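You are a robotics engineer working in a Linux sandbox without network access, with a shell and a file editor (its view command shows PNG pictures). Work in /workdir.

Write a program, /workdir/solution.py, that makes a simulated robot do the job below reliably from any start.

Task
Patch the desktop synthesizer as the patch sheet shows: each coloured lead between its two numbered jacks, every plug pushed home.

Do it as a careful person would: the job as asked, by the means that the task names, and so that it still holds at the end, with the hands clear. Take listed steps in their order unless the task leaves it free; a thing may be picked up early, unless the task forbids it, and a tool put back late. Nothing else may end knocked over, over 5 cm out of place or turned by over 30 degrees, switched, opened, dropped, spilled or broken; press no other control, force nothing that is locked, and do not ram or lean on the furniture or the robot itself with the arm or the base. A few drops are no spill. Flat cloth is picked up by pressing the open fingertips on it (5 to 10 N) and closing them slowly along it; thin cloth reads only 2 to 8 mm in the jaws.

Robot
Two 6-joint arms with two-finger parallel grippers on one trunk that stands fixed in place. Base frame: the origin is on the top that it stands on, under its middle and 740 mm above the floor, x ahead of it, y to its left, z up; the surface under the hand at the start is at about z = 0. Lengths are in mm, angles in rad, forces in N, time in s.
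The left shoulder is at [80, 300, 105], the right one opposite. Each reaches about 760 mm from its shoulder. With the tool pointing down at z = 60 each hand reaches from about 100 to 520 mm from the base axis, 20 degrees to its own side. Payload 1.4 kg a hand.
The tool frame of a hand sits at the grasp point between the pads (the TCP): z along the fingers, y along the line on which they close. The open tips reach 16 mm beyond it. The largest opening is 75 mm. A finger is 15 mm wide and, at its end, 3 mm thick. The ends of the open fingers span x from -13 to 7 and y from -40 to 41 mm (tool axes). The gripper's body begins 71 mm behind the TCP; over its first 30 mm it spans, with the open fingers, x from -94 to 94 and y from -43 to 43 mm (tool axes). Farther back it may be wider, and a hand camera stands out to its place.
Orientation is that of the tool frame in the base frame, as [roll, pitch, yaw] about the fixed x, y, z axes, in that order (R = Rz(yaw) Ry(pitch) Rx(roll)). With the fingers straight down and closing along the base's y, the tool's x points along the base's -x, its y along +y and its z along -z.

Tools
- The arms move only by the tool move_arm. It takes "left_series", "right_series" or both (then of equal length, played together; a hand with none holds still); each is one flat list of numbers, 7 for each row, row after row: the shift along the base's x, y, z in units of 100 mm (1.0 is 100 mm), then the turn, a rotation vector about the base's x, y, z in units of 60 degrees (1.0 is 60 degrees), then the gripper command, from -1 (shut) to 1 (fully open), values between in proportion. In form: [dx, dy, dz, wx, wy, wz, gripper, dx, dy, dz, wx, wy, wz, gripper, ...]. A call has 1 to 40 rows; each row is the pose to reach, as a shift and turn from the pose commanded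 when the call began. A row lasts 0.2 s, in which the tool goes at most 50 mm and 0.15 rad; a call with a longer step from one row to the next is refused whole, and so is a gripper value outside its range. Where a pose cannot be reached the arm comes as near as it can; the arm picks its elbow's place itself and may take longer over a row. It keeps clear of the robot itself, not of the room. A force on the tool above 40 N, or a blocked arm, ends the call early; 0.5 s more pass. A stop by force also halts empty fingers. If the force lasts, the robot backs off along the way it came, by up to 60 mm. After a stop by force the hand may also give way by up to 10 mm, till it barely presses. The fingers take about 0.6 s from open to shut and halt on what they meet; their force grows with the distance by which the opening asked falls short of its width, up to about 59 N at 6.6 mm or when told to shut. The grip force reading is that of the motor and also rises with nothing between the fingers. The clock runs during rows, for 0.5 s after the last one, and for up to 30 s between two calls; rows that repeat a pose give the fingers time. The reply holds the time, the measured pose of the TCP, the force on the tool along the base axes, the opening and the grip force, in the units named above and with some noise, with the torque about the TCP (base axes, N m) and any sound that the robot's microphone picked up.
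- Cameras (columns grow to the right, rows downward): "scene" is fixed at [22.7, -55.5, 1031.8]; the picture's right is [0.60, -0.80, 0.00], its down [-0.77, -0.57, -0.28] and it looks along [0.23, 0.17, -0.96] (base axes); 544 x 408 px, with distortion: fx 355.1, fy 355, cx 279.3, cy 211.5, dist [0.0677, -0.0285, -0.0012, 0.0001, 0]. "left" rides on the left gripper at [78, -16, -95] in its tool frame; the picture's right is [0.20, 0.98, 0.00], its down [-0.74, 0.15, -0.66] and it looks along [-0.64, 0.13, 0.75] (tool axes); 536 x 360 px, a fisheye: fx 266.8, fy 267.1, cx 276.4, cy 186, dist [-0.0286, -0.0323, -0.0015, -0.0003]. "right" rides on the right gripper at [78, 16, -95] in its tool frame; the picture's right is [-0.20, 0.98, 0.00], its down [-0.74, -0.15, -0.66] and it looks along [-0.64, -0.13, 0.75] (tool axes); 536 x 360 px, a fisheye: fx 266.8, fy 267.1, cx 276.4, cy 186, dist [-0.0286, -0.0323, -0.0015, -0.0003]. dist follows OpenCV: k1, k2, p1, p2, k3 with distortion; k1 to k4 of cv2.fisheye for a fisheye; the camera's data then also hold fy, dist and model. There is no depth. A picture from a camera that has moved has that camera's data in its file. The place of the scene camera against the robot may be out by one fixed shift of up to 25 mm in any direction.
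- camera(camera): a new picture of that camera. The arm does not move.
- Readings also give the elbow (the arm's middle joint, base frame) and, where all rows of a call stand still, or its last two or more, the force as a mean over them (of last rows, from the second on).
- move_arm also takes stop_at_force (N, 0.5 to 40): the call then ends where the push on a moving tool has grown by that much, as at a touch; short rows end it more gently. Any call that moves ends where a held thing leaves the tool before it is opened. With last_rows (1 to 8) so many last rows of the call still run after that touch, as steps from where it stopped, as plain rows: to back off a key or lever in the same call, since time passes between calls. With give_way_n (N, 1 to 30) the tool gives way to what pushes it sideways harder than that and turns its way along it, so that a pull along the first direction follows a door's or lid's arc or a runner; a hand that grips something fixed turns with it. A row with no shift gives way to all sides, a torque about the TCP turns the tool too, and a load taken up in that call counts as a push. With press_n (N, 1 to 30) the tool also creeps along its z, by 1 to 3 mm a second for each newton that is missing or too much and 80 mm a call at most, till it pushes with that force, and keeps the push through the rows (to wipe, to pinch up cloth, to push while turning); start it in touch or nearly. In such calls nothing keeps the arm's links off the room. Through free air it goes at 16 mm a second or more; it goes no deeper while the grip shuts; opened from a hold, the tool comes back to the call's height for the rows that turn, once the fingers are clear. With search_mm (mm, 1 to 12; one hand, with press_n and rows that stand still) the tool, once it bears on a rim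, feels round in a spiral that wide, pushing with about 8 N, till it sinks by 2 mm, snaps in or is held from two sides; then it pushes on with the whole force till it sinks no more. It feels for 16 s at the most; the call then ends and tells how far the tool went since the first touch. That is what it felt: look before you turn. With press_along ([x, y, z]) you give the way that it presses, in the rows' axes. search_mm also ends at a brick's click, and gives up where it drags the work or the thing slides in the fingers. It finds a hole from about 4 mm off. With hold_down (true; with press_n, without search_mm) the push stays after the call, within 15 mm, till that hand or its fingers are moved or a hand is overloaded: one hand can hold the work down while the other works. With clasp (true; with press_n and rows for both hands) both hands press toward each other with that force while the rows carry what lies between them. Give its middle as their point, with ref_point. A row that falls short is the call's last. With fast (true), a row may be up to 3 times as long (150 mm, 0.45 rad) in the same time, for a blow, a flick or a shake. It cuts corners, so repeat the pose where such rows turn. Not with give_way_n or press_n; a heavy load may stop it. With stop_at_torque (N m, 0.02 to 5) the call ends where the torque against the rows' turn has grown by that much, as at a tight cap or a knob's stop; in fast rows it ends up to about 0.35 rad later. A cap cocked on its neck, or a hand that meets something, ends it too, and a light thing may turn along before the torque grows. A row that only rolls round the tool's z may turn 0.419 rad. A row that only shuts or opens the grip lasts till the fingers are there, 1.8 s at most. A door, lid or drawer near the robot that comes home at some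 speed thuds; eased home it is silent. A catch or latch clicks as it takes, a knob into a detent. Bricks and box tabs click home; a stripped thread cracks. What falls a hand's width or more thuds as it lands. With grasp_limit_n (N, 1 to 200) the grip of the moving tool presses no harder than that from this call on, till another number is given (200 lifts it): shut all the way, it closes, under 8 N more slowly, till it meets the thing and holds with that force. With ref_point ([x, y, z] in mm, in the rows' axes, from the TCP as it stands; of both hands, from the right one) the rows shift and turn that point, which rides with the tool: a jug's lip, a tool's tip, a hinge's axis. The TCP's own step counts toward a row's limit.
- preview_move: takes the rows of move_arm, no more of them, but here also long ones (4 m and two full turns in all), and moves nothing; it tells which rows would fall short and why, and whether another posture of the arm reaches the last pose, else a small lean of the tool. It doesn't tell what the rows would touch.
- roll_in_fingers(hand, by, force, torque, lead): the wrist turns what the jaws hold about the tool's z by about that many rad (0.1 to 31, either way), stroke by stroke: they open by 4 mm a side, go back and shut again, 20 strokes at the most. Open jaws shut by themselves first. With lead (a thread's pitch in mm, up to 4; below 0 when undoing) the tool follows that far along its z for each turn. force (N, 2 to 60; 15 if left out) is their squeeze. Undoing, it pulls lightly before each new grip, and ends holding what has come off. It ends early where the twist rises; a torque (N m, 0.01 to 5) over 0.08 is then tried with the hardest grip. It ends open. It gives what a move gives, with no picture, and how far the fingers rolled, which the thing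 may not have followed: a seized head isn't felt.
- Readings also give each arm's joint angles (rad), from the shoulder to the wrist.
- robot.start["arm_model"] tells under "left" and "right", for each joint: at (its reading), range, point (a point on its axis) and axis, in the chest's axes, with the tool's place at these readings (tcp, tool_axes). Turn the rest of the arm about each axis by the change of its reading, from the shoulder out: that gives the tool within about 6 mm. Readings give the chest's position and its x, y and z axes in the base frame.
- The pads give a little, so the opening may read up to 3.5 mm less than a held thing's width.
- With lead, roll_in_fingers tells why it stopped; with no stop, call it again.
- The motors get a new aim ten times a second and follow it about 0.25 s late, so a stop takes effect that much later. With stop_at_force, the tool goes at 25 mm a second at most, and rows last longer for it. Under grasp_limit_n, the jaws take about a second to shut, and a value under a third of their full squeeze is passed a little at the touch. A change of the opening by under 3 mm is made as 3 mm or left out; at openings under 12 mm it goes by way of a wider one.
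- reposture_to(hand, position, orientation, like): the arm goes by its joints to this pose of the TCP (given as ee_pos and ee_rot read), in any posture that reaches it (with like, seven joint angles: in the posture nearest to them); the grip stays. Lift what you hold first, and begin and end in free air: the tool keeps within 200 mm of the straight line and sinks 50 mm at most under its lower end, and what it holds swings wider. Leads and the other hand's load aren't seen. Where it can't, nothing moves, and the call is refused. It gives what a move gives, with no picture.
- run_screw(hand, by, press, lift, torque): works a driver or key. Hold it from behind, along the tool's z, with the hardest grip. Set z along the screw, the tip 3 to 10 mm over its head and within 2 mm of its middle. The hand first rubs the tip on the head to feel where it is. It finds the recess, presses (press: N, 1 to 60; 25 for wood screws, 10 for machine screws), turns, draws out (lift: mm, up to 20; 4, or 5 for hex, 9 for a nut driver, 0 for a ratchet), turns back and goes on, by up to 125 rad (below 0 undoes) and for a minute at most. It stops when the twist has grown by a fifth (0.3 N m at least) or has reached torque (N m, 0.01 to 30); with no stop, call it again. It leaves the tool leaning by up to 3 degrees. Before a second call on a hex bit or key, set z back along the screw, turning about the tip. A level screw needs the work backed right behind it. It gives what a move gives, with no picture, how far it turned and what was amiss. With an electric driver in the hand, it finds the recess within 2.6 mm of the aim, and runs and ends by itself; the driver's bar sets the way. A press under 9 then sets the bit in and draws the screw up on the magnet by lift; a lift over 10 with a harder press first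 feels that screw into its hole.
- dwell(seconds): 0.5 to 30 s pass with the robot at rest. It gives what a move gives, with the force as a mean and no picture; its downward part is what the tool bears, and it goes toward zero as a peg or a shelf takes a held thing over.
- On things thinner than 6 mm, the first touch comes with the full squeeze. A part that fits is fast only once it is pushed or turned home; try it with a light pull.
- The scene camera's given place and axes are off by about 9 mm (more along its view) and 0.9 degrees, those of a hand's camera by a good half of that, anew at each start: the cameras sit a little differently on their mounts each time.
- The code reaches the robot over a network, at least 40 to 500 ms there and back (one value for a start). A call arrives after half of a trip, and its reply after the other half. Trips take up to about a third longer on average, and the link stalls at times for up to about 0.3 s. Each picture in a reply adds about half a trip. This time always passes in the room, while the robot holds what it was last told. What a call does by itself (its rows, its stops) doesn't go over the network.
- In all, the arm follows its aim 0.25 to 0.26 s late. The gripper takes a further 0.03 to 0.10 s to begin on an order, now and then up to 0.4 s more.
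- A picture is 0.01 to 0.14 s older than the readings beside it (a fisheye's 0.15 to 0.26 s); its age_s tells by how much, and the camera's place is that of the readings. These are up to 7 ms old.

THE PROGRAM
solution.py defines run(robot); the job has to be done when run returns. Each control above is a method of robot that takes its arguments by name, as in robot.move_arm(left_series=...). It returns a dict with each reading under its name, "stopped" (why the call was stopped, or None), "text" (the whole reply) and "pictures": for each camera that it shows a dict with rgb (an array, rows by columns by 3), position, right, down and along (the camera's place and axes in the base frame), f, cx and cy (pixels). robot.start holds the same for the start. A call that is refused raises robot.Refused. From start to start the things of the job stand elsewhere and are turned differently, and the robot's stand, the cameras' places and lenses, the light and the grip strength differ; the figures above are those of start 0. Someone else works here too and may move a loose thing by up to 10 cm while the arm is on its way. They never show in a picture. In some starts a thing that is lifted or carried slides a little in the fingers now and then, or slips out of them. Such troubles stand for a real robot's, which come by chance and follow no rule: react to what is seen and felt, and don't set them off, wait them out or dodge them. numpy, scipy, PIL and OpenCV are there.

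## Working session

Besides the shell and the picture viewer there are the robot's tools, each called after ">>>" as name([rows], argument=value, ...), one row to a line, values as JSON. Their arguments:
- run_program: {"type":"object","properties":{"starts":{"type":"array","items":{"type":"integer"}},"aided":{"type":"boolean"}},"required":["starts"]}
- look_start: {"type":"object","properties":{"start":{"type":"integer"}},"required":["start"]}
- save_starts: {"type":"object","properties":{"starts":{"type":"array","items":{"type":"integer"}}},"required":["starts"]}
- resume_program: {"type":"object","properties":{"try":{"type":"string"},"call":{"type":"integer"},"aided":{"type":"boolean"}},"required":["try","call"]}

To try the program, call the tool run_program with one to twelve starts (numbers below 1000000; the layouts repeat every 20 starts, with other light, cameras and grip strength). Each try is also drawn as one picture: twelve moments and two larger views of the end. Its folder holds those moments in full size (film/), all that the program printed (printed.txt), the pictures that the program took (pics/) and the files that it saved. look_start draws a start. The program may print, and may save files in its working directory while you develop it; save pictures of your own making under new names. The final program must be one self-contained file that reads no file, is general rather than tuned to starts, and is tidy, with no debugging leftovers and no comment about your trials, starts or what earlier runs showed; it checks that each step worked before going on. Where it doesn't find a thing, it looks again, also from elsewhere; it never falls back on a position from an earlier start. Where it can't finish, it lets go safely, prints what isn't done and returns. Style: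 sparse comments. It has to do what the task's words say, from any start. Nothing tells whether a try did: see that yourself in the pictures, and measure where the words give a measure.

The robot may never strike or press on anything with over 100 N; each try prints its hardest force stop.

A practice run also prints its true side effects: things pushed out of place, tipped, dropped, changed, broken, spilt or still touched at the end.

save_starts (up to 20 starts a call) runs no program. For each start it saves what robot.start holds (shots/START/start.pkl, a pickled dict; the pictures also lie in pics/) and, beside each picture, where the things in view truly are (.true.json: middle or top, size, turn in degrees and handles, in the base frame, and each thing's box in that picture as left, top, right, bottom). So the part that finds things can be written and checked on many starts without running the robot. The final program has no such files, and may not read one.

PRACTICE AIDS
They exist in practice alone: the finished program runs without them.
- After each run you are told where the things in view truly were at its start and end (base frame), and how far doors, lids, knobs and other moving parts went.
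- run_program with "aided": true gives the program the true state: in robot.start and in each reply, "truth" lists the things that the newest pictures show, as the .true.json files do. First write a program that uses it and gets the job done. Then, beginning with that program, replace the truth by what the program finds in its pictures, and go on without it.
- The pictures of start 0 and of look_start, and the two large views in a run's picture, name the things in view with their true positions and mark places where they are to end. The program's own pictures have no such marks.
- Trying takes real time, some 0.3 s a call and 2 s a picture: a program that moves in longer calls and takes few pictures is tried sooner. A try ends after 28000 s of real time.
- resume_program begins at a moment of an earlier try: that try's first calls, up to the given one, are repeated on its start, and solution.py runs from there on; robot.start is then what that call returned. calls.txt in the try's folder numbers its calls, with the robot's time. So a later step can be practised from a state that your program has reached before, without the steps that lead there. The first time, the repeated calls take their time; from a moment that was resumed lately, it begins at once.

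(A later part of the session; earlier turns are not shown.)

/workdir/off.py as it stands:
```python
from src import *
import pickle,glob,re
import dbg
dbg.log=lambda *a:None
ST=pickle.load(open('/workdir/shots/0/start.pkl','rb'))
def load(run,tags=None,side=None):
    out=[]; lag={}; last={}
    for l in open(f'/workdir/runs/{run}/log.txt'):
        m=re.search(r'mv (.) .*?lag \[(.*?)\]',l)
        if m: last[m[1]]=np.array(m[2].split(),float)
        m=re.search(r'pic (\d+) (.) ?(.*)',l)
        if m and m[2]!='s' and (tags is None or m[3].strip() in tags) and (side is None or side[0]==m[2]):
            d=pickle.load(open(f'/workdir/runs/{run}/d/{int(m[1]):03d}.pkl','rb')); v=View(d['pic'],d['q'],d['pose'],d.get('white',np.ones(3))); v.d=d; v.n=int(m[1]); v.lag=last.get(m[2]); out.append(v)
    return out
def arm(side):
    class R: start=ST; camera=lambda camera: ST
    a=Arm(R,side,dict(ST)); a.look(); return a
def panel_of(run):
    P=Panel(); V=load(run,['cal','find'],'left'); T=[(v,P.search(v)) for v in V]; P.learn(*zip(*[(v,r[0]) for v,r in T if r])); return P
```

```bash
cd /workdir; cat p1_core.py
```

```text
"""Patch the synthesizer as its patch sheet shows.

Each plug is found with a hand camera and picked off the mat.  Its tip is steered into the mouth of its jack
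by sight, the hand swings it upright there in a light grip and pushes it home.  Millimetres and radians.
"""
import copy
from contextlib import suppress
from itertools import product

import cv2
import numpy as np
from scipy import ndimage
from scipy.optimize import least_squares
from scipy.spatial.transform import Rotation
import sys; sys.path.insert(0, '/workdir'); import dbg  #D

DEG = np.pi / 180
UP = np.array([0.0, 0.0, 1.0])

# The synthesizer, in a frame on its panel midway between the jacks.
PANEL_HEIGHT, MAT = 50.0, -42.0
JACKS = {1 + 8 * row + col: np.array([27 - 54 * row, 42.0 * (3.5 - col), 0.0]) for row in (0, 1) for col in range(8)}
FRONT, BACK, CHEEK = -66.0, 104.0, 188.0

# A plug, along its axis from the barrel's front face.
PIN, PIN_RADIUS, BARREL, BARREL_RADIUS = 29.5, 3.05, 32.0, 6.8
SUNK = 22.7  # a plug that stands less proud than this has its pin in the jack's bore
SEATED = 2.75  # and one that seems less proud than this is home

# The middle and the half width of each colour's range of hues, in degrees.
HUES = {'red': (-4, 13), 'orange': (23, 9), 'yellow': (55, 18),
        'green': (139, 22), 'blue': (224, 22), 'purple': (270, 22)}

PAD = np.array([-0.5, 0.0, 10.0])
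FINGERTIPS = np.array([[4.0, -39.3, 16.0], [4.0, 39.3, 16.0]])
JOINTS = [0, 1, 3, 4, 5, 6]
JOINT_PLAY = np.array([0.3, 0.65, 0.55, 0.35, 0.45, 0.37]) * DEG
JOINT_STIFFNESS = np.array([80.0, 80.0, 80.0, 10.0, 10.0, 10.0]) * 1000


class Setback(Exception):
    """A step did not work out."""


class Missing(Setback):
    """What was looked for is nowhere to be seen."""


def turn(vector):
    return Rotation.from_rotvec(vector).as_matrix()


def turn_vector(matrix):
    return Rotation.from_matrix(matrix).as_rotvec()


def frame(rotation, origin):
    pose = np.eye(4)
    pose[:3, :3], pose[:3, 3] = rotation, origin
    return pose


def nudge(six):
    return frame(turn(six[3:6]), six[:3])


def shifted(pose, by):
    return frame(pose[:3, :3], pose[:3, 3] + by)


def into(pose, points):
    """Points given in the frame `pose`, in the frame that it stands in."""
    return np.asarray(points, float) @ pose[:3, :3].T + pose[:3, 3]


def out_of(pose, points):
    return (np.asarray(points, float) - pose[:3, 3]) @ pose[:3, :3]


def unit(vectors):
    return vectors / np.maximum(np.linalg.norm(vectors, axis=-1, keepdims=True), 1e-9)


def heading(vector):
    return np.arctan2(vector[1], vector[0])


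def level(yaw):
    return np.array([np.cos(yaw), np.sin(yaw), 0.0])


def pointing(yaw, tilt):
    """Fingers down, then swung by `tilt` towards the heading `yaw`; the camera trails behind."""
    return turn([0, 0, yaw]) @ turn([0, -tilt, 0]) @ np.diag([-1.0, 1.0, -1.0])


class Chain:
    """Kinematics of one arm."""

    def __init__(self, start, side):
        model, chest = start['arm_model'][side], np.array(start['chest position'])
        self.at = np.array(model['at'])[JOINTS]
        self.low, self.high = np.array(model['range'])[JOINTS].T
        self.points = np.array(model['point'])[JOINTS] + chest
        self.axes = unit(np.array(model['axis'])[JOINTS])
        self.tool = frame(turn(turn_vector(np.array(model['tool_axes']).T)), np.array(model['tcp']) + chest)

    def _links(self, q):
        pose, points, axes = np.eye(4), [], []
        for point, axis, rotation in zip(self.points, self.axes, turn(self.axes * (q - self.at)[:, None])):
            points.append(into(pose, point))
            axes.append(pose[:3, :3] @ axis)
            pose = pose @ frame(rotation, point - rotation @ point)
        return pose @ self.tool, np.array(points), np.array(axes)

    def pose(self, q):
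        return self._links(q)[0]

    def jacobian(self, q, point):
        _, points, axes = self._links(q)
        return np.vstack([np.cross(axes, point - points).T, axes.T])

    def solve(self, goal, q):
        """Joint angles for a pose, and by how much they miss it."""
        weight = np.array([1, 1, 1, 200, 200, 200])
        for _ in range(40):
            pose, points, axes = self._links(q)
            error = weight * np.r_[goal[:3, 3] - pose[:3, 3], turn_vector(goal[:3, :3] @ pose[:3, :3].T)]
            if np.linalg.norm(error) < 0.03:
                break
            jac = weight[:, None] * np.vstack([np.cross(axes, pose[:3, 3] - points).T, axes.T])
            step = np.linalg.solve(jac.T @ jac + 30 * np.eye(6), jac.T @ error)
            q = np.clip(q + step * min(1, 0.5 / np.abs(step).max()), self.low, self.high)
        return q, np.linalg.norm(error)


class Arm:
    """Moves one arm in calibrated coordinates and makes up for the play that friction gives its joints."""

    def __init__(self, robot, side, readings):
        self.robot, self.side, self.readings = robot, side, readings
        self.outward = 1 if side == 'left' else -1
        self.chain = Chain(robot.start, side)
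        self.offsets, self.mount, self.given_mount = np.zeros(6), None, None
        self.panel, self.white = None, np.ones(3)
        self.sag, self.play, self.strain = np.zeros(6), JOINT_PLAY.copy(), np.zeros(6)
        self.aim, self.aim_known = self.q, False
        self.opening, self.snapped, self.popped = 75.0, False, False

    @property
    def q(self):
        return np.array(self.readings[self.side + '_joint angles'])[JOINTS]

    @property
    def pose(self):
        return self.pose_at(self.q)

    @property
    def width(self):
        return self.readings[self.side + '_grip_width']

    @property
    def force(self):
        return np.array(self.readings[self.side + '_contact_force'])

    @property
    def snagged(self):
        """Whether something holds the hand back, in free air."""
        return self.force[2] < -6.5 or np.linalg.norm(self.force) > 11

    def pose_at(self, q):
        return self.chain.pose(q + self.offsets)

    def bearing(self, point):
        return heading(point - self.chain.points[0])

    def seed(self, goal):
        return np.r_[self.bearing(goal[:3, 3]), 0.4, 1.4, 1.2, 1.57, 0]

    def solve(self, goal, margin=2.5 * DEG):
        """Joint readings that put the tool at `goal`, or None."""
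        q, miss = self.chain.solve(goal, self.seed(goal))
        q = q - self.offsets
        inside = np.all(q > self.chain.low + margin) and np.all(q < self.chain.high - margin)
        return q if miss < 0.5 and inside else None

    def nearest(self, goal, seed):
        q, miss = self.chain.solve(goal, seed + self.offsets)
        if miss > 25:
            raise Setback('out of reach')
        q = q - self.offsets
        return np.clip(q, self.chain.low + 0.5 * DEG, self.chain.high - 0.5 * DEG)

    def _rows(self, aims):
        base, rows = self.chain.pose(self.aim), []
        for aim in aims:
            pose = self.chain.pose(aim)
            rows += [*(pose[:3, 3] - base[:3, 3]) / 100, *turn_vector(pose[:3, :3] @ base[:3, :3].T) / (60 * DEG),
                     self.opening / 37.5 - 1]
        return {self.side + '_series': [float(value) for value in rows]}

    def _steps(self, start, end, length, angle):
        """Joint angles from `start` to `end`, in steps no longer than given."""
        count = 1
        while True:
            path = np.linspace(start, end, count + 1)
            poses = np.array([self.chain.pose(q) for q in path])
            moves = np.linalg.norm(np.diff(poses[:, :3, 3], axis=0), axis=1)
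            turns = Rotation.from_matrix(poses[1:, :3, :3] @ poses[:-1, :3, :3].transpose(0, 2, 1)).magnitude()
            excess = max(moves.max() / length, turns.max() / angle)
            if excess <= 1:
                return list(path[1:])
            count = max(count + 1, int(count * excess))

    def listen(self, reply):
        """A plug snaps as it goes home and pops as it is pulled."""
        heard = reply.get('text', '').partition('heard:')[2]
        self.snapped |= 'snap' in heard
        self.popped |= 'pop' in heard

    def command(self, aims, **options):
        """Send joint aims as they are.  Returns whether the arm took all of them."""
        rows = []
        for aim in aims:
            aim = np.clip(aim, self.chain.low + 0.1 * DEG, self.chain.high - 0.1 * DEG)
            rows += self._steps(rows[-1] if rows else self.aim, aim, 47, 0.145)
        for first in range(0, len(rows), 40):
            part = rows[first:first + 40]
            reply = self.robot.move_arm(**self._rows(part), **options)
            self.readings.update(reply)
            self.aim = part[-1]
            self.listen(reply)
            dbg.move(self, reply)  #D
            if reply['stopped'] or 'out of reach' in reply['text']:
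                self.aim, self.aim_known = self.q, False
                return False
        return True

    def anchor(self):
        """Make the commanded pose known again by commanding the present one outright."""
        aim, pose = self.q, self.chain.pose(self.q)
        try:
            reply = self.robot.reposture_to(hand=self.side, position=pose[:3, 3].tolist(),
                                            orientation=Rotation.from_matrix(pose[:3, :3]).as_euler('xyz').tolist(),
                                            like=self.readings[self.side + '_joint angles'])
        except self.robot.Refused as why:
            dbg.log('anchor refused', why)  #D
            return
        self.readings.update(reply)
        self.aim, self.aim_known = aim, True
        dbg.move(self, reply)  #D

    def windup(self, q, point, force):
        """How far the aims of the soft joints must lie beyond `q` to exert `force` at `point`."""
        return force @ self.chain.jacobian(q + self.offsets, point)[:3] / JOINT_STIFFNESS

    def reaches(self, *goals, push=0.0, margin=2.5 * DEG):
        """Whether the tool can take these poses clear of the robot, and push down in the last one."""
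        aims = [self.solve(goal, margin) for goal in goals]
        if any(aim is None for aim in aims):
            return False
        aims.append(aims[-1] + self.windup(aims[-1], goals[-1][:3, 3], -push * UP))
        text = self.robot.preview_move(**self._rows(aims))['text']
        if 'short' in text: dbg.log('   preview', text)  #D
        return "robot's body" not in text

    def follow(self, path, free=True, hold=1, loads=None):
        """Take the joints along `path`; each aim leads by the joint's play in the way that it turns.

        `loads` gives for each step a point and the force that the soft joints are wound up to exert there.
        """
        start = last = self.q
        way, aims = np.zeros(6), []
        for index, q in enumerate(path):
            moving = np.abs(q - last) > 0.06 * DEG
            way = np.where(moving, np.sign(q - last), way)
            last = np.where(moving, q, last)
            aims.append(q + self.sag + self.strain + way * self.play)
            if loads is not None:
                aims[-1] += self.windup(q, *loads[index])
        done = self.command(aims + aims[-1:] * hold)
        if done and free and self.aim_known:
            moved = (way != 0) & (np.abs(self.q - start) > 0.2 * DEG)
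            surprise = np.clip(path[-1] - self.q, -0.6 * DEG, 0.6 * DEG) * moved
            self.sag += 0.25 * surprise
            self.play = np.clip(self.play + 0.08 * way * surprise, 0.6 * JOINT_PLAY, 1.6 * JOINT_PLAY)
        return done

    def route(self, goals, pace=35.0, straight=False):
        """A joint path through the poses `goals` that starts and ends gently."""
        path = [self.q]
        for goal in goals:
            if straight:
                start = self.pose_at(path[-1])
                shift, swing = goal[:3, 3] - start[:3, 3], turn_vector(goal[:3, :3] @ start[:3, :3].T)
                count = int(max(np.linalg.norm(shift) / 15, np.linalg.norm(swing) / 0.1)) + 1
                for part in np.linspace(0, 1, count + 1)[1:]:
                    pose = frame(turn(part * swing) @ start[:3, :3], start[:3, 3] + part * shift)
                    path.append(self.nearest(pose, path[-1]))
            else:
                path += self._steps(path[-1], self.nearest(goal, self.seed(goal) - self.offsets), 15, 0.1)
        poses = np.array([self.pose_at(q) for q in path])
        if poses[:, 2, 3].min() < min(pose[2, 3] for pose in [poses[0], *goals]) - 20:
            raise Setback('the way there dips too low')
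        moves = np.linalg.norm(np.diff(poses[:, :3, 3], axis=0), axis=1) / pace
        turns = Rotation.from_matrix(poses[1:, :3, :3] @ poses[:-1, :3, :3].transpose(0, 2, 1)).magnitude() / 0.125
        clock = np.r_[0, np.cumsum(np.maximum(moves, turns) + 1e-6)]
        speeds = np.ones(int(clock[-1] + 1.9) + 1)
        speeds[0], speeds[-2:] = 0.5, speeds[-2:] * [0.6, 0.25]
        times = clock[-1] * np.cumsum(speeds) / speeds.sum()
        return list(np.array([np.interp(times, clock, joint) for joint in np.array(path).T]).T)

    def move(self, *goals, pace=35.0, straight=False, free=True):
        self.strain[:] = 0
        if free and not self.aim_known:
            self.anchor()
        return self.follow(self.route(goals, pace, straight), free)

    def go(self, *goals, **options):
        if not self.move(*goals, **options):
            raise Setback('the arm was stopped on its way')

    def raised(self, pose, by):
        """`pose` lifted, with the fingers swung forward as far as the wrist needs for that."""
        across = np.cross(level(self.bearing(pose[:3, 3])), UP)
        for lean in np.arange(0, 60, 5) * DEG:
            goal = frame(turn(lean * across) @ pose[:3, :3], pose[:3, 3] + by * UP)
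            if self.solve(goal) is not None:
                return goal
        return pose

    def rise(self, height):
        """Straight up, if the tool is lower than this."""
        if self.pose[2, 3] < height:
            self.move(self.raised(self.pose, height - self.pose[2, 3]), straight=True, pace=25, free=False)

    def relax(self):
        self.command([self.q + self.sag] * 2)

    def grip(self, opening, rows=3, **options):
        self.opening = opening
        self.command([self.aim] * rows, **options)

    def look(self, tag=''):
        reply = self.robot.camera(camera=self.side)
        picture = reply['pictures'][self.side]
        self.listen(reply)
        if self.mount is None:
            axes = np.array([picture['right'], picture['down'], picture['along']]).T
            self.mount = np.linalg.inv(self.chain.pose(self.q)) @ frame(turn(turn_vector(axes)), picture['position'])
            self.given_mount = self.mount
        view = View(picture, self.q, self.pose @ self.mount, self.white)
        dbg.picture(self, view, picture, tag, reply)  #D
        return view
```

```bash
cd /workdir; cat /tmp/geo2.py; echo ------; cat /tmp/geo3.py; echo -----; cat lg.sh; cat sp.py; ls runs | tail -30
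```

```text
import sys,time; sys.path.insert(0,'/workdir')
from off import *
class R:
    start=ST; camera=lambda camera: ST
    preview_move=staticmethod(lambda **k: dict(text=''))
TR=[]
def command(self,aims,**o):
    q=aims[-1]; TR.extend([self.pose_at(a)[:3,3] for a in aims]); a=np.zeros(7); a[JOINTS]=q; self.readings[self.side+'_joint angles']=a; self.aim=q; self.aim_known=True; return True
Arm.command=command; Arm.anchor=lambda s:None
P=Patcher(R); [a.look() for a in P.arms]; P.patch=dict(r=[1,2],o=[7,14],g=[5,10],p=[3,15],w=[8,16],b=[12,13],y=[9,11])
G=[]; dbg.log=lambda *a:G.append(a)
for a in P.arms: a.play*=0
seq=[(0,1,'r'),(0,2,'r'),(1,14,'o'),(1,7,'o'),(0,10,'g'),(0,5,'g'),(1,15,'p'),(1,3,'p'),(1,8,'w'),(1,16,'w'),(0,12,'b'),(0,13,'b'),(0,9,'y'),(0,11,'y')]
for c in ((270,0),(320,100),(270,100),(270,-100),(320,-50)):
    P.panel.filled={}; P.home=set(); out=''; t=time.time()
    for a in P.arms: a.panel=frame(np.eye(3),[*c,50])
    for k,j,col in seq:
        a=P.arms[k]; P.park(a); a.move(frame(pointing(0,-20*DEG),into(a.panel,dict(b=[24,225,0] if j==12 else [-53,240,0],g=[10,260,0],o=[10,-230,0]).get(col,[0,a.outward*300,15]))))
        L=Load(a,col,slanted(67*DEG,19)); G.clear()
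        a.look=lambda t:None; L.see=lambda v:1; P.locate=lambda *a,**k:np.eye(4)
        try:
            P.present(a,L,j); g=[x for x in G if 'carry' in x[0]][0]; s=[x for x in G if 'stance' in x[0]][0][1]
            out+=f' {j}:{s[0]:.0f}/{s[2]:.0f}c{g[1]}/{g[2]:.0f}'
            a.move(placed(pointing(s[0]*DEG,s[2]*DEG),PAD,into(a.panel,JACKS[j]+20*UP))); P.panel.filled[j]=col; P.home.add(j); P.retreat(a); e=out_of(a.panel,a.pose[:3,3]); out+='' if e[0]<-90 and e[2]>150 else f'(exit {e[0]:.0f},{e[2]:.0f})'
        except Setback as e: out+=f' {j}:!!{e}'
    print(c,out,'%.1fs'%(time.time()-t))
    print('   ',[[out_of(a.panel,p[:3,3]).round().astype(int).tolist()+[int(np.degrees(np.arccos(-p[2,2])))] for p in P.before_panel(a,a.outward*y,h)] for a in P.arms for y,h in((213,170),(213,120),(150,150))])
------
exec(open('/tmp/geo2.py').read().split('seq=')[0])
for c in ((270,0),(320,100),(270,100),(270,-100),(320,-50)):
    for a in P.arms: a.panel=frame(np.eye(3),[*c,50])
    out=[]
    for a in P.arms:
        for x,y in [(-125, 160), (-110, -10)]:
            g=P.overlook(a,x,a.outward*y)
            if g is None: out.append(None); continue
            eye=out_of(a.panel,(g@a.mount)[:3,3]); out.append((int(facing(g)/DEG),int(np.degrees(np.arccos(-g[2,2]))),eye.round().astype(int).tolist()))
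    print(c,out)
a=P.arms[0]; P.panel.filled={7:'o'}
for sp in ([-150,-170,-43],[0,300,-35]):
    P.spots['o']=Plug(into(a.panel,sp),level(150*DEG)); r=P.resting_pose(a,Load(a,'o',slanted(67*DEG,19))); print(None if r is None else (out_of(a.panel,r[:3,3]),facing(r)/DEG))
-----
#!/bin/bash
# lg.sh RUN start t0 t1
awk -v a=$3 -v b=$4 '{t=substr($1,2)+0} t>=a&&t<=b' runs/$1_start$2/log.txt | grep -vE "track|standing|truth|preview" | sed -e 's/  */ /g' -e 's/lag \[[^]]*\]//' -e 's/stops so far.*//' | cut -c1-${5:-150} | uniq
import sys,glob,re
run=sys.argv[1]
for col,j in [a.split(':') for a in sys.argv[2:]]:
  print('==',run,col,j)
  for d in sorted(glob.glob(f'runs/{run}_start*')):
    L=open(d+'/log.txt').read().split('\n'); out=[];on=0
    for l in L:
        b=re.sub(r'\s+',' ',l.split(']',1)[-1]).strip()
        if b.startswith(f'PICK {col} {j} '):
            if on: break
            on=1; out.append(b[len(f'PICK {col} {j} '):])
        elif on:
            if b.startswith('near'): out.append('near '+b.split('] ')[1])
            if b.startswith('grasp'): g=b
            if b.startswith('shut'): out.append(g+' '+b)
            if b.startswith('held'): w=b.split(); out.append(f'h {float(w[2]):.0f}/{float(w[6]):.0f}') if not any(o.startswith('t ') for o in out) else 0
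            if b.startswith('touched'): w=b.split(); out.append(f't {float(w[2]):.0f}/{float(w[4]):.0f}')
            if b.startswith('SETBACK'): out.append('XX '+b[-22:]); break
            if b.startswith('IN '): out.append(b.split()[-1]); break
    print(d[-2:],' | '.join(out))
021_start49
021_start50
021_start51
021_start52
022_start61
022_start62
022_start63
022_start64
022_start65
022_start66
022_start67
022_start68
022_start69
022_start70
022_start71
022_start72
023_start73
023_start74
024_start75
024_start76
024_start77
024_start78
024_start79
024_start80
024_start81
024_start82
024_start83
024_start84
024_start85
024_start86
```

```bash
cd /workdir; grep -H SETBACK runs/024*/log.txt | sed 's/runs\///; s/\/log.txt//' | cut -c1-160
```

```text
024_start75:[360.9] SETBACK orange 7 the plug sits badly in the fingers
024_start76:[301.3] SETBACK orange 7 the plug sits badly in the fingers
024_start78:[866.1] SETBACK blue 13 the plug sits badly in the fingers
024_start79:[291.5] SETBACK orange 7 the plug sits badly in the fingers
024_start79:[815.2] SETBACK blue 13 the grasp missed
024_start80:[874.4] SETBACK blue 13 the plug sits badly in the fingers
024_start81:[712.5] SETBACK blue 13 the arm was stopped on its way
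024_start81:[753.4] SETBACK blue 13 the arm was stopped on its way
024_start81:[780.6] SETBACK blue 13 the arm was stopped on its way
024_start81:[807.7] SETBACK blue 13 the arm was stopped on its way
024_start81:[835.0] SETBACK blue 13 the arm was stopped on its way
024_start81:[861.4] SETBACK blue 13 the arm was stopped on its way
024_start81:[888.7] SETBACK blue 13 the arm was stopped on its way
024_start81:[916.5] SETBACK blue 13 the arm was stopped on its way
024_start82:[917.5] SETBACK blue 13 the arm was stopped on its way
024_start83:[176.8] SETBACK red 2 the plug slipped out
024_start83:[215.2] SETBACK red 2 the grasp missed
024_start83:[911.3] SETBACK blue 13 the plug sits badly in the fingers
024_start83:[935.0] SETBACK blue 13 its plug is not where it seemed
024_start83:[949.0] SETBACK blue 13 the arm was stopped on its way
024_start83:[963.4] SETBACK blue 13 the arm was stopped on its way
024_start83:[976.9] SETBACK blue 13 the arm was stopped on its way
024_start83:[990.8] SETBACK blue 13 the arm was stopped on its way
024_start84:[737.1] SETBACK blue 13 the plug sits badly in the fingers
024_start85:[880.5] SETBACK blue 13 the grasp missed
```

```bash
cd /workdir; grep -H SETBACK runs/022*/log.txt | sed 's/runs\///; s/\/log.txt//' | cut -c1-160; python sp.py 022 blue:12 blue:13 | cut -c1-200; python sp.py 024 blue:12 blue:13 orange:7| cut -c1-200
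```

```text
022_start61:[1131.1] SETBACK yellow 11 the plug was drawn out
022_start64:[301.9] SETBACK orange 7 the plug was drawn out
022_start64:[335.1] SETBACK orange 7 the plug sits badly in the fingers
022_start65:[211.9] SETBACK red 2 the plug was drawn out
022_start65:[219.9] SETBACK red 2 the plug sits badly in the fingers
022_start65:[247.5] SETBACK red 2 the fingers hold something else
022_start65:[766.2] SETBACK white 8 the plug was drawn out
022_start65:[789.1] SETBACK white 8 the plug sits badly in the fingers
022_start65:[928.6] SETBACK white 16 the plug could not be brought to the jack
022_start66:[383.2] SETBACK green 5 its plug lies out of reach
022_start66:[790.4] SETBACK blue 13 the grasp missed
022_start66:[919.3] SETBACK yellow 11 out of reach
022_start66:[920.7] SETBACK yellow 11 out of reach
022_start66:[922.6] SETBACK yellow 11 out of reach
022_start66:[924.5] SETBACK yellow 11 out of reach
022_start66:[926.4] SETBACK yellow 11 out of reach
022_start67:[234.2] SETBACK red 2 the plug was drawn out
022_start67:[259.3] SETBACK red 2 the plug sits badly in the fingers
022_start67:[303.2] SETBACK red 2 the plug could not be brought to the jack
022_start67:[337.9] SETBACK red 2 the plug could not be brought to the jack
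022_start67:[657.4] SETBACK orange 7 the pin did not find the jack's mouth
022_start68:[281.6] SETBACK orange 14 the grasp missed
022_start68:[301.4] SETBACK orange 14 the grasp missed
022_start70:[250.4] SETBACK red 2 the pin did not find the jack's mouth
022_start70:[432.7] SETBACK orange 14 the plug sits badly in the fingers
022_start70:[505.8] SETBACK orange 14 the plug was drawn out
022_start70:[522.2] SETBACK orange 14 the plug sits badly in the fingers
022_start70:[1046.0] SETBACK white 16 the plug could not be brought to the jack
== 022 blue 12
61 [ 26.4 224.1 -36.6] 0 1 | near 0 3 1.00 4 | grasp [73. 12. 0.5] shut [0.4 2.6 1.3] 12.70 | h 73/20 | h 73/20 | t 73/20 | True
62 [ 20.8 224.2 -35.9] 0 0 | near 0 -2 1.00 3 | grasp [73. 12. 0.4] shut [1.2 2.6 3.2] 12.60 | h 73/22 | h 73/22 | t 81/22 | True
63 [ 23.9 226.5 -35.3] -3 2 | near 0 0 1.00 1 | grasp [73. 12. 0.] shut [0.8 0.9 0.8] 12.90 | h 72/20 | h 73/21 | t 74/21 | True
64 [ 25.1 224.9 -35.2] 0 0 | near 1 1 1.00 7 | grasp [73. 8. 0.6] shut [-0.4 2.2 4.1] 12.80 | h 72/21 | h 73/21 | t 76/21 | True
65 [ 24. 224.4 -34.8] 0 -1 | near -1 -3 1.00 1 | grasp [73. 12. 0.9] shut [0.8 1.6 0.5] 12.70 | h 73/22 | h 74/21 | t 74/21 | True
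66 [ 23.8 224.2 -34.3] 1 -1 | near 0 1 1.00 4 | grasp [65. 16. 0.2] shut [-1.1 0.5 4.9] 12.70 | h 64/20 | h 64/20 | h 64/20 | t 64/20 | True
67 [ 24.1 225. -34.8] 1 1 | near 0 1 1.00 2 | grasp [69. 12. 0.7] shut [-1. 1.8 3.2] 12.60 | h 69/18 | h 68/19 | t 69/19 | True
68 [ 23. 224.8 -33.3] 1 1 | near 1 4 1.00 7 | grasp [65. 12. 0.7] shut [-0.8 -0.2 2.4] 12.90 | h 64/19 | h 64/20 | t 65/20 | True
69 [ 24.9 224.8 -34.2] 0 -1 | near 0 3 1.00 2 | grasp [69. 12. 1.1] shut [0.1 2.1 2.9] 12.60 | h 68/21 | h 68/21 | t 69/21 | True
70 [ 22.7 225.5 -32.6] -1 -1 | near -2 0 1.00 5 | grasp [73. 8. 1.3] shut [-0.2 0. -2.8] 12.60 | h 73/19 | h 73/19 | t 73/19 | True
71 [ 26.1 225.2 -32.7] -1 0 | near 0 0 1.00 3 | grasp [65. 16. 0.2] shut [-1.4 0.6 1.8] 12.60 | h 65/20 | h 64/20 | t 65/20 | True
72 [ 24.9 224.8 -34. ] 0 0 | near -1 0 1.00 7 | grasp [73. 12. 0.] shut [ 0.2 -0.4 0.8] 12.80 | h 73/20 | h 73/21 | t 73/21 | True
== 022 blue 13
61 [-71.5 231.8 -19.8] -47 27 | near -51 22 0.84 32 | grasp [65.9 4. 0. ] shut [-1.9 -0.4 -4.6] 12.80 | h 65/19 | h 65/19 | t 66/19 | True
62 [-53.2 240. -35.8] -31 0 | near -29 7 0.93 10 | grasp [73.5 12. 1.3] shut [ 1.6 0.7 -0.5] 12.70 | h 73/21 | h 73/21 | t 80/21 | True
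63 [-68.3 230.8 -28.2] -50 14 | near -52 20 0.99 21 | grasp [72. 4. 0.5] shut [-0.9 -0.7 -6.5] 12.90 | h 72/18 | h 72/18 | t 71/18 | True
64 [-69.6 225.4 -27.4] -55 14 | near -57 24 1.00 24 | grasp [68.1 4. 1. ] shut [-0.5 -0.4 -6.4] 12.80 | h 68/17 | h 67/17 | t 67/17 | True
65 [-67. 229.8 -34.1] -52 6 | near -56 16 0.95 21 | grasp [75.7 -4. 2.8] shut [-4.2 1.4 -2.9] 12.90 | h 75/15 | h 75/19 | t 68/18 | True
66 [ 34.7 254. -29.1] -63 12 | near -66 18 0.89 20 | grasp [61.7 0. 0. ] shut [ 3.7 -14.5 12.5] 0.00 | XX ue 13 the grasp missed
67 
68 [-65.3 229.7 -34.3] -48 4 | near -50 17 0.98 20 | grasp [71. 8. 0.6] shut [-0.4 0.1 -5.3] 12.60 | h 71/18 | h 70/18 | t 67/18 | True
69 [-66.1 231.5 -30.7] -45 7 | near -47 15 1.00 17 | grasp [73.2 8. 0.3] shut [-0. -0.9 -3.5] 12.80 | h 74/20 | h 73/20 | t 70/20 | True
70 [-60.5 237.5 -28.7] -38 7 | near -39 6 0.94 11 | grasp [78.2 12. 0.1] shut [-0.1 0.4 -3.7] 12.90 | h 77/18 | h 78/19 | t 70/18 | True
71 [-60.2 237.2 -33.1] -35 3 | near -33 8 1.00 12 | grasp [76.9 12. 1.1] shut [-1.3 0.4 -3.1] 12.80 | h 76/24 | h 77/24 | t 79/25 | True
72 [-70.1 229.6 -30.5] -54 6 | near -57 19 0.96 20 | grasp [61.1 0. 0. ] shut [-5.3 2.4 0.9] 12.80 | h 58/15 | h 60/16 | t 58/16 | True
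== 024 blue 12
75 [ 26.6 225. -32.8] -2 -1 | near 0 0 1.00 3 | grasp [69. 12. 1.1] shut [0.4 1.6 1.2] 12.90 | h 69/20 | h 69/20 | t 70/20 | True
76 [ 25.9 225.2 -32.8] 0 1 | near -1 0 1.00 7 | grasp [73. 12. 0.2] shut [-0.1 1.4 1.3] 12.70 | h 73/20 | h 73/20 | t 74/20 | True
77 [ 24.3 225.1 -34.3] 0 0 | near 0 0 1.00 6 | grasp [73. 12. 0.5] shut [-0.3 1.1 3.3] 12.80 | h 73/20 | h 73/20 | t 73/20 | True
78 [ 24.9 224.3 -36.2] -1 1 | near -1 0 1.00 2 | grasp [73. 12. 0.6] shut [0.9 1.9 1.7] 12.60 | h 73/21 | h 73/21 | t 74/21 | True
79 [-50.2 249.9 -34.9] -1 0 | near 0 0 1.00 3 | grasp [65. 0. 0.] shut [-1.2 -0.3 1.6] 12.80 | h 64/18 | h 65/19 | t 66/19 | True
80 [ 27.3 224.9 -33.9] 0 1 | near 0 -1 0.99 5 | grasp [73. 12. 0.] shut [0.9 2.4 2. ] 12.60 | h 73/20 | h 73/21 | t 73/21 | True
81 [ 24.9 224.2 -36.2] 0 -1 | near 0 0 1.00 2 | grasp [69. 16. 0.7] shut [-0.8 2.2 3.4] 12.70 | h 69/20 | h 68/20 | t 68/20 | True
82 [ 20.7 224.2 -37.1] 0 0 | near 0 1 1.00 4 | grasp [69. 12. 0.7] shut [-0.1 2.9 4.2] 12.70 | h 69/20 | h 69/20 | t 69/20 | True
83 [ 25.4 225. -35.6] 0 0 | near 0 3 1.00 0 | grasp [69. 12. 0.2] shut [-0.6 0.7 2.7] 12.60 | h 69/19 | h 69/19 | t 70/19 | True
84 [ 24.5 224.9 -34. ] 0 1 | near 0 3 1.00 5 | grasp [73. 12. 0.] shut [0.6 1.1 3.4] 12.80 | h 73/21 | h 73/21 | t 76/21 | True
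85 [ 22.3 225. -33.2] -1 0 | near 0 0 1.00 0 | grasp [65. 16. 0.2] shut [-0.7 0.2 2.3] 12.70 | h 65/19 | h 64/19 | t 64/19 | True
86 [ 21.4 224.1 -32.2] 0 2 | near 0 0 1.00 2 | grasp [73. 12. 0.5] shut [-0.1 1.6 2.7] 12.70 | h 73/19 | h 73/19 | t 73/19 | True
== 024 blue 13
75 [-66. 217.3 -29.1] -11 13 | near -13 10 0.95 12 | grasp [71.9 20. 1. ] shut [-0.3 -2.9 -3.5] 12.60 | h 72/23 | h 72/23 | t 73/23 | True
76 [-76.6 202.9 -29.6] -44 10 | near -43 26 1.00 20 | grasp [63.2 0. 0.4] shut [-2.8 0.9 -5. ] 12.70 | h 62/18 | h 62/18 | t 61/18 | True
77 [-74.7 205.6 -29.6] -25 12 | near -22 19 1.00 25 | grasp [70.2 36. 3.8] shut [-0.8 -0.8 -1.1] 12.80 | h 70/20 | h 70/20 | t 70/20 | True
78 [-102.1 189.9 -33.1] -77 3 | near -73 -5 0.82 7 | grasp [ 71. -20. 1.] shut [ 1.6 1.1 -5.1] 12.60 | h 70/13 | h 71/18 | t 107/27 | XX s badly in the fingers
79 [ -7.2 199.7 -34.7] -8 0 | near -9 5 1.00 3 | grasp [77.4 28. 13.1] shut [ 1.6 -0.7 0.8] 2.50 | XX ue 13 the grasp missed
80 [-103.4 179. -41.9] -79 -10 | near -81 -2 1.00 -3 | grasp [ 75. -12. 0.] shut [-6.7 -0.2 -0.2] 12.80 | h 75/20 | h 75/21 | t 96/23 | XX s badly in the fingers
81 [-102. 187.6 -33. ] -71 -14 | near -71 -30 0.98 -12 | XX was stopped on its way
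82 [-86.5 204.9 -33.6] 157 8 | XX was stopped on its way
83 [-72.7 199.3 -29.8] -38 12 | near -37 26 0.94 28 | grasp [75.4 16. 1.4] shut [-6.8 -0.1 -5.6] 12.60 | h 74/13 | h 74/15 | t 111/33 | XX s badly in the fingers
84 [-100.7 184.6 -34.7] -72 1 | near -72 0 0.90 8 | grasp [ 83. -20. 2.] shut [-1.9 1.9 -2.5] 12.80 | h 82/17 | h 82/17 | t 112/30 | XX s badly in the fingers
85 [-66.5 196.7 -28.1] -29 11 | near -28 22 0.99 26 | grasp [79.1 36. 7.2] shut [7.7 6.9 3.9] 0.00 | XX ue 13 the grasp missed
86 [-87. 192. -28.4] -51 21 | near -51 24 0.95 27 | grasp [73.2 -8. 0.5] shut [ 1.8 6. -3.4] 12.70 | h 72/18 | h 72/18 | t 71/18 | True
== 024 orange 7
75 [ 19. -255.2 -33.9] 38 1 | near 40 0 0.92 7 | grasp [75. -4. 0.3] shut [ 3. -2.3 -2.8] 12.90 | h 75/20 | h 75/20 | t 88/21 | XX s badly in the fingers
76 [ 18. -260.9 -35.1] 38 -3 | near 42 -1 0.95 3 | grasp [75. -4. 0.] shut [ 3.7 -2.1 -2.8] 12.70 | h 75/21 | h 75/21 | t 87/22 | XX s badly in the fingers
77 [ 22.3 -257.5 -41.6] 37 -4 | near 41 0 0.96 5 | grasp [75. -8. 1.3] shut [ 5.1 -2.6 2.6] 12.60 | h 76/22 | h 75/24 | t 84/24 | True
78 [ 17.2 -258.9 -36.1] 39 -4 | near 40 0 0.90 5 | grasp [71. -8. 0.7] shut [ 2.3 -1.6 -2.2] 12.60 | h 71/21 | h 72/21 | t 80/21 | True
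79 [ 17.6 -258.1 -36.9] 39 -4 | near 41 -3 0.91 4 | grasp [75. -8. 0.6] shut [ 4. -1. 1.] 12.80 | h 75/23 | h 76/22 | t 88/23 | XX s badly in the fingers
80 [ 16.7 -259.3 -34.2] 41 -3 | near 40 0 0.93 2 | grasp [71. -8. 0.7] shut [ 2.6 -1.5 -2.5] 12.80 | h 72/20 | h 71/20 | t 79/20 | True
81 [ 4.6 -253.1 -25. ] 62 16 | near 62 22 0.84 17 | grasp [59.8 0. 0. ] shut [-0.6 -0.9 -5.1] 12.60 | h 60/19 | h 60/19 | t 62/19 | True
82 [ 18.4 -259.9 -34.3] 37 -1 | near 41 0 0.88 0 | grasp [71. -8. 0.] shut [-0.3 0.4 -4. ] 12.70 | h 71/19 | h 71/19 | t 78/20 | True
83 [ 17.5 -260.4 -33.7] 39 -3 | near 41 0 0.88 4 | grasp [75. -4. 0.] shut [ 4.5 -2.5 -2.8] 12.60 | h 75/21 | h 75/22 | t 84/23 | True
84 [ 6.3 -255.2 -24.3] 62 14 | near 64 19 0.83 17 | grasp [58.4 0. 0. ] shut [-0.2 -1.4 -5.9] 12.60 | h 59/18 | h 59/17 | t 59/17 | True
85 [ 16.2 -260.6 -33.5] 39 -3 | near 42 -1 0.93 4 | grasp [71. -8. 0.2] shut [ 2.6 -1.5 -0.9] 12.70 | h 70/22 | h 70/22 | t 78/22 | True
86 [ 5.8 -252.2 -25.7] 63 15 | near 66 18 0.86 20 | grasp [59.3 0. 0. ] shut [-0.9 0.1 -5.3] 12.70 | h 60/18 | h 60/18 | t 59/18 | True
```

```bash
cd /workdir; ls old_*; diff <(sed -n '/def carry/,/def present/p' old_p3_022.py) <(sed -n '/def carry/,/def present/p' p3_job.py); grep -h leads runs/022*/log.txt runs/024*/log.txt | cut -c1-220 | head -30
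```

```text
old_p1_018.py
old_p1_019.py
old_p1_021.py
old_p1_022.py
old_p1_023.py
old_p2_017.py
old_p2_018.py
old_p2_019.py
old_p2_021.py
old_p2_022.py
old_p2_023.py
old_p3_013.py
old_p3_014.py
old_p3_017.py
old_p3_018.py
old_p3_019.py
old_p3_021.py
old_p3_022.py
old_p3_023.py
3,8c3,11
<         here, lift = out_of(arm.panel, arm.pose[:3, 3])[1], 95 if self.home else 70
<         way = [arm.raised(arm.pose, max(lift + 55 - arm.pose[2, 3], 10))]
<         for other in self.anchors(load.colour, jack):
<             for y in (arm.outward * (CHEEK + 25), JACKS[other][1]):
<                 if (y - here) * (y - JACKS[jack][1]) < 0:
<                     way += self.before_panel(arm, y, 120)
---
>         here, there, lift = out_of(arm.panel, arm.pose[:3, 3])[1], JACKS[jack][1], 95 if self.home else 70
>         passing = any(arm.outward * (JACKS[other][1] - there) >= 0 for other in self.panel.filled)
>         stops = [JACKS[other][1] for other in self.anchors(load.colour, jack)]
>         way = self.way_out(arm) if passing else []
>         start = way[0] if way else arm.pose
>         way.append(arm.raised(start, max(lift + 55 - start[2, 3], 10)))
>         for y in [arm.outward * (CHEEK + 25)] + stops if passing or stops else []:
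>             if (y - here) * (y - there) < 0:
>                 way += self.before_panel(arm, y, 120)
[85.8] leads [(410, 'red', 'left'), (249, 'orange', 'right'), (293, 'green', 'left'), (320, 'purple', 'right'), (391, 'white', 'right'), (235, 'blue', 'left'), (352, 'yellow', 'left')]
[74.7] leads [(409, 'red', 'left'), (252, 'orange', 'right'), (293, 'green', 'left'), (321, 'purple', 'right'), (391, 'white', 'right'), (234, 'blue', 'left'), (351, 'yellow', 'left')]
[88.3] leads [(409, 'red', 'left'), (249, 'orange', 'right'), (293, 'green', 'left'), (320, 'purple', 'right'), (392, 'white', 'right'), (234, 'blue', 'left'), (351, 'yellow', 'left')]
[65.6] leads [(412, 'red', 'left'), (250, 'orange', 'right'), (295, 'green', 'left'), (320, 'purple', 'right'), (391, 'white', 'right'), (235, 'blue', 'left'), (353, 'yellow', 'left')]
[75.2] leads [(408, 'red', 'left'), (250, 'orange', 'right'), (293, 'green', 'left'), (321, 'purple', 'right'), (390, 'white', 'right'), (235, 'blue', 'left'), (351, 'yellow', 'left')]
[77.6] leads [(410, 'red', 'left'), (250, 'orange', 'right'), (292, 'green', 'left'), (320, 'purple', 'right'), (390, 'white', 'right'), (234, 'blue', 'left'), (352, 'yellow', 'left')]
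[84.7] leads [(411, 'red', 'left'), (251, 'orange', 'right'), (294, 'green', 'left'), (322, 'purple', 'right'), (392, 'white', 'right'), (236, 'blue', 'left'), (353, 'yellow', 'left')]
[79.4] leads [(410, 'red', 'left'), (250, 'orange', 'right'), (293, 'green', 'left'), (321, 'purple', 'right'), (392, 'white', 'right'), (235, 'blue', 'left'), (352, 'yellow', 'left')]
[82.7] leads [(411, 'red', 'left'), (249, 'orange', 'right'), (294, 'green', 'left'), (321, 'purple', 'right'), (393, 'white', 'right'), (235, 'blue', 'left'), (352, 'yellow', 'left')]
[80.8] leads [(410, 'red', 'left'), (248, 'orange', 'right'), (295, 'green', 'left'), (321, 'purple', 'right'), (392, 'white', 'right'), (237, 'blue', 'left'), (353, 'yellow', 'left')]
[88.5] leads [(408, 'red', 'left'), (249, 'orange', 'right'), (292, 'green', 'left'), (320, 'purple', 'right'), (391, 'white', 'right'), (234, 'blue', 'left'), (351, 'yellow', 'left')]
[86.0] leads [(411, 'red', 'left'), (249, 'orange', 'right'), (294, 'green', 'left'), (320, 'purple', 'right'), (390, 'white', 'right'), (236, 'blue', 'left'), (353, 'yellow', 'left')]
[89.8] leads [(404, 'red', 'left'), (250, 'orange', 'right'), (306, 'green', 'left'), (321, 'purple', 'right'), (391, 'white', 'right'), (235, 'blue', 'left'), (351, 'yellow', 'left')]
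[79.8] leads [(408, 'red', 'left'), (249, 'orange', 'right'), (293, 'green', 'left'), (320, 'purple', 'right'), (390, 'white', 'right'), (234, 'blue', 'left'), (351, 'yellow', 'left')]
[78.1] leads [(410, 'red', 'left'), (249, 'orange', 'right'), (293, 'green', 'left'), (320, 'purple', 'right'), (392, 'white', 'right'), (234, 'blue', 'left'), (352, 'yellow', 'left')]
[78.8] leads [(410, 'red', 'left'), (250, 'orange', 'right'), (294, 'green', 'left'), (321, 'purple', 'right'), (391, 'white', 'right'), (235, 'blue', 'left'), (353, 'yellow', 'left')]
[84.5] leads [(411, 'red', 'left'), (249, 'orange', 'right'), (294, 'green', 'left'), (321, 'purple', 'right'), (393, 'white', 'right'), (236, 'blue', 'left'), (353, 'yellow', 'left')]
[81.3] leads [(410, 'red', 'left'), (250, 'orange', 'right'), (293, 'green', 'left'), (321, 'purple', 'right'), (392, 'white', 'right'), (235, 'blue', 'left'), (352, 'yellow', 'left')]
[77.5] leads [(409, 'red', 'left'), (250, 'orange', 'right'), (292, 'green', 'left'), (320, 'purple', 'right'), (390, 'white', 'right'), (234, 'blue', 'left'), (351, 'yellow', 'left')]
[73.4] leads [(410, 'red', 'left'), (251, 'orange', 'right'), (293, 'green', 'left'), (322, 'purple', 'right'), (392, 'white', 'right'), (234, 'blue', 'left'), (351, 'yellow', 'left')]
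[77.1] leads [(411, 'red', 'left'), (249, 'orange', 'right'), (294, 'green', 'left'), (320, 'purple', 'right'), (391, 'white', 'right'), (235, 'blue', 'left'), (353, 'yellow', 'left')]
[74.2] leads [(410, 'red', 'left'), (251, 'orange', 'right'), (292, 'green', 'left'), (321, 'purple', 'right'), (392, 'white', 'right'), (234, 'blue', 'left'), (351, 'yellow', 'left')]
[91.0] leads [(406, 'red', 'left'), (250, 'orange', 'right'), (292, 'green', 'left'), (321, 'purple', 'right'), (391, 'white', 'right'), (234, 'blue', 'left'), (349, 'yellow', 'left')]
[84.4] leads [(410, 'red', 'left'), (249, 'orange', 'right'), (293, 'green', 'left'), (320, 'purple', 'right'), (390, 'white', 'right'), (235, 'blue', 'left'), (351, 'yellow', 'left')]
```

```bash
cd /workdir; grep -H "pop" runs/022*/log.txt runs/023*/printed.txt runs/024*/log.txt | cut -c1-200 | head -20
```

```text
runs/022_start62/log.txt:[849.5]    mv l [244.1  87.  115.6] lag [-0.4 -0.6  0.5 -0.4 -0.2 -0.7] F [-1.3 -3.1  0.6] w 12.70 heard: pop
runs/024_start82/log.txt:[457.9]    mv l [258.3  65.4 164.5] lag [ 0.1  0.1 -1.2  0.7 -0.9  0.2] F [-0.4  2.9 -2.6] w 26.00 heard: pop
```

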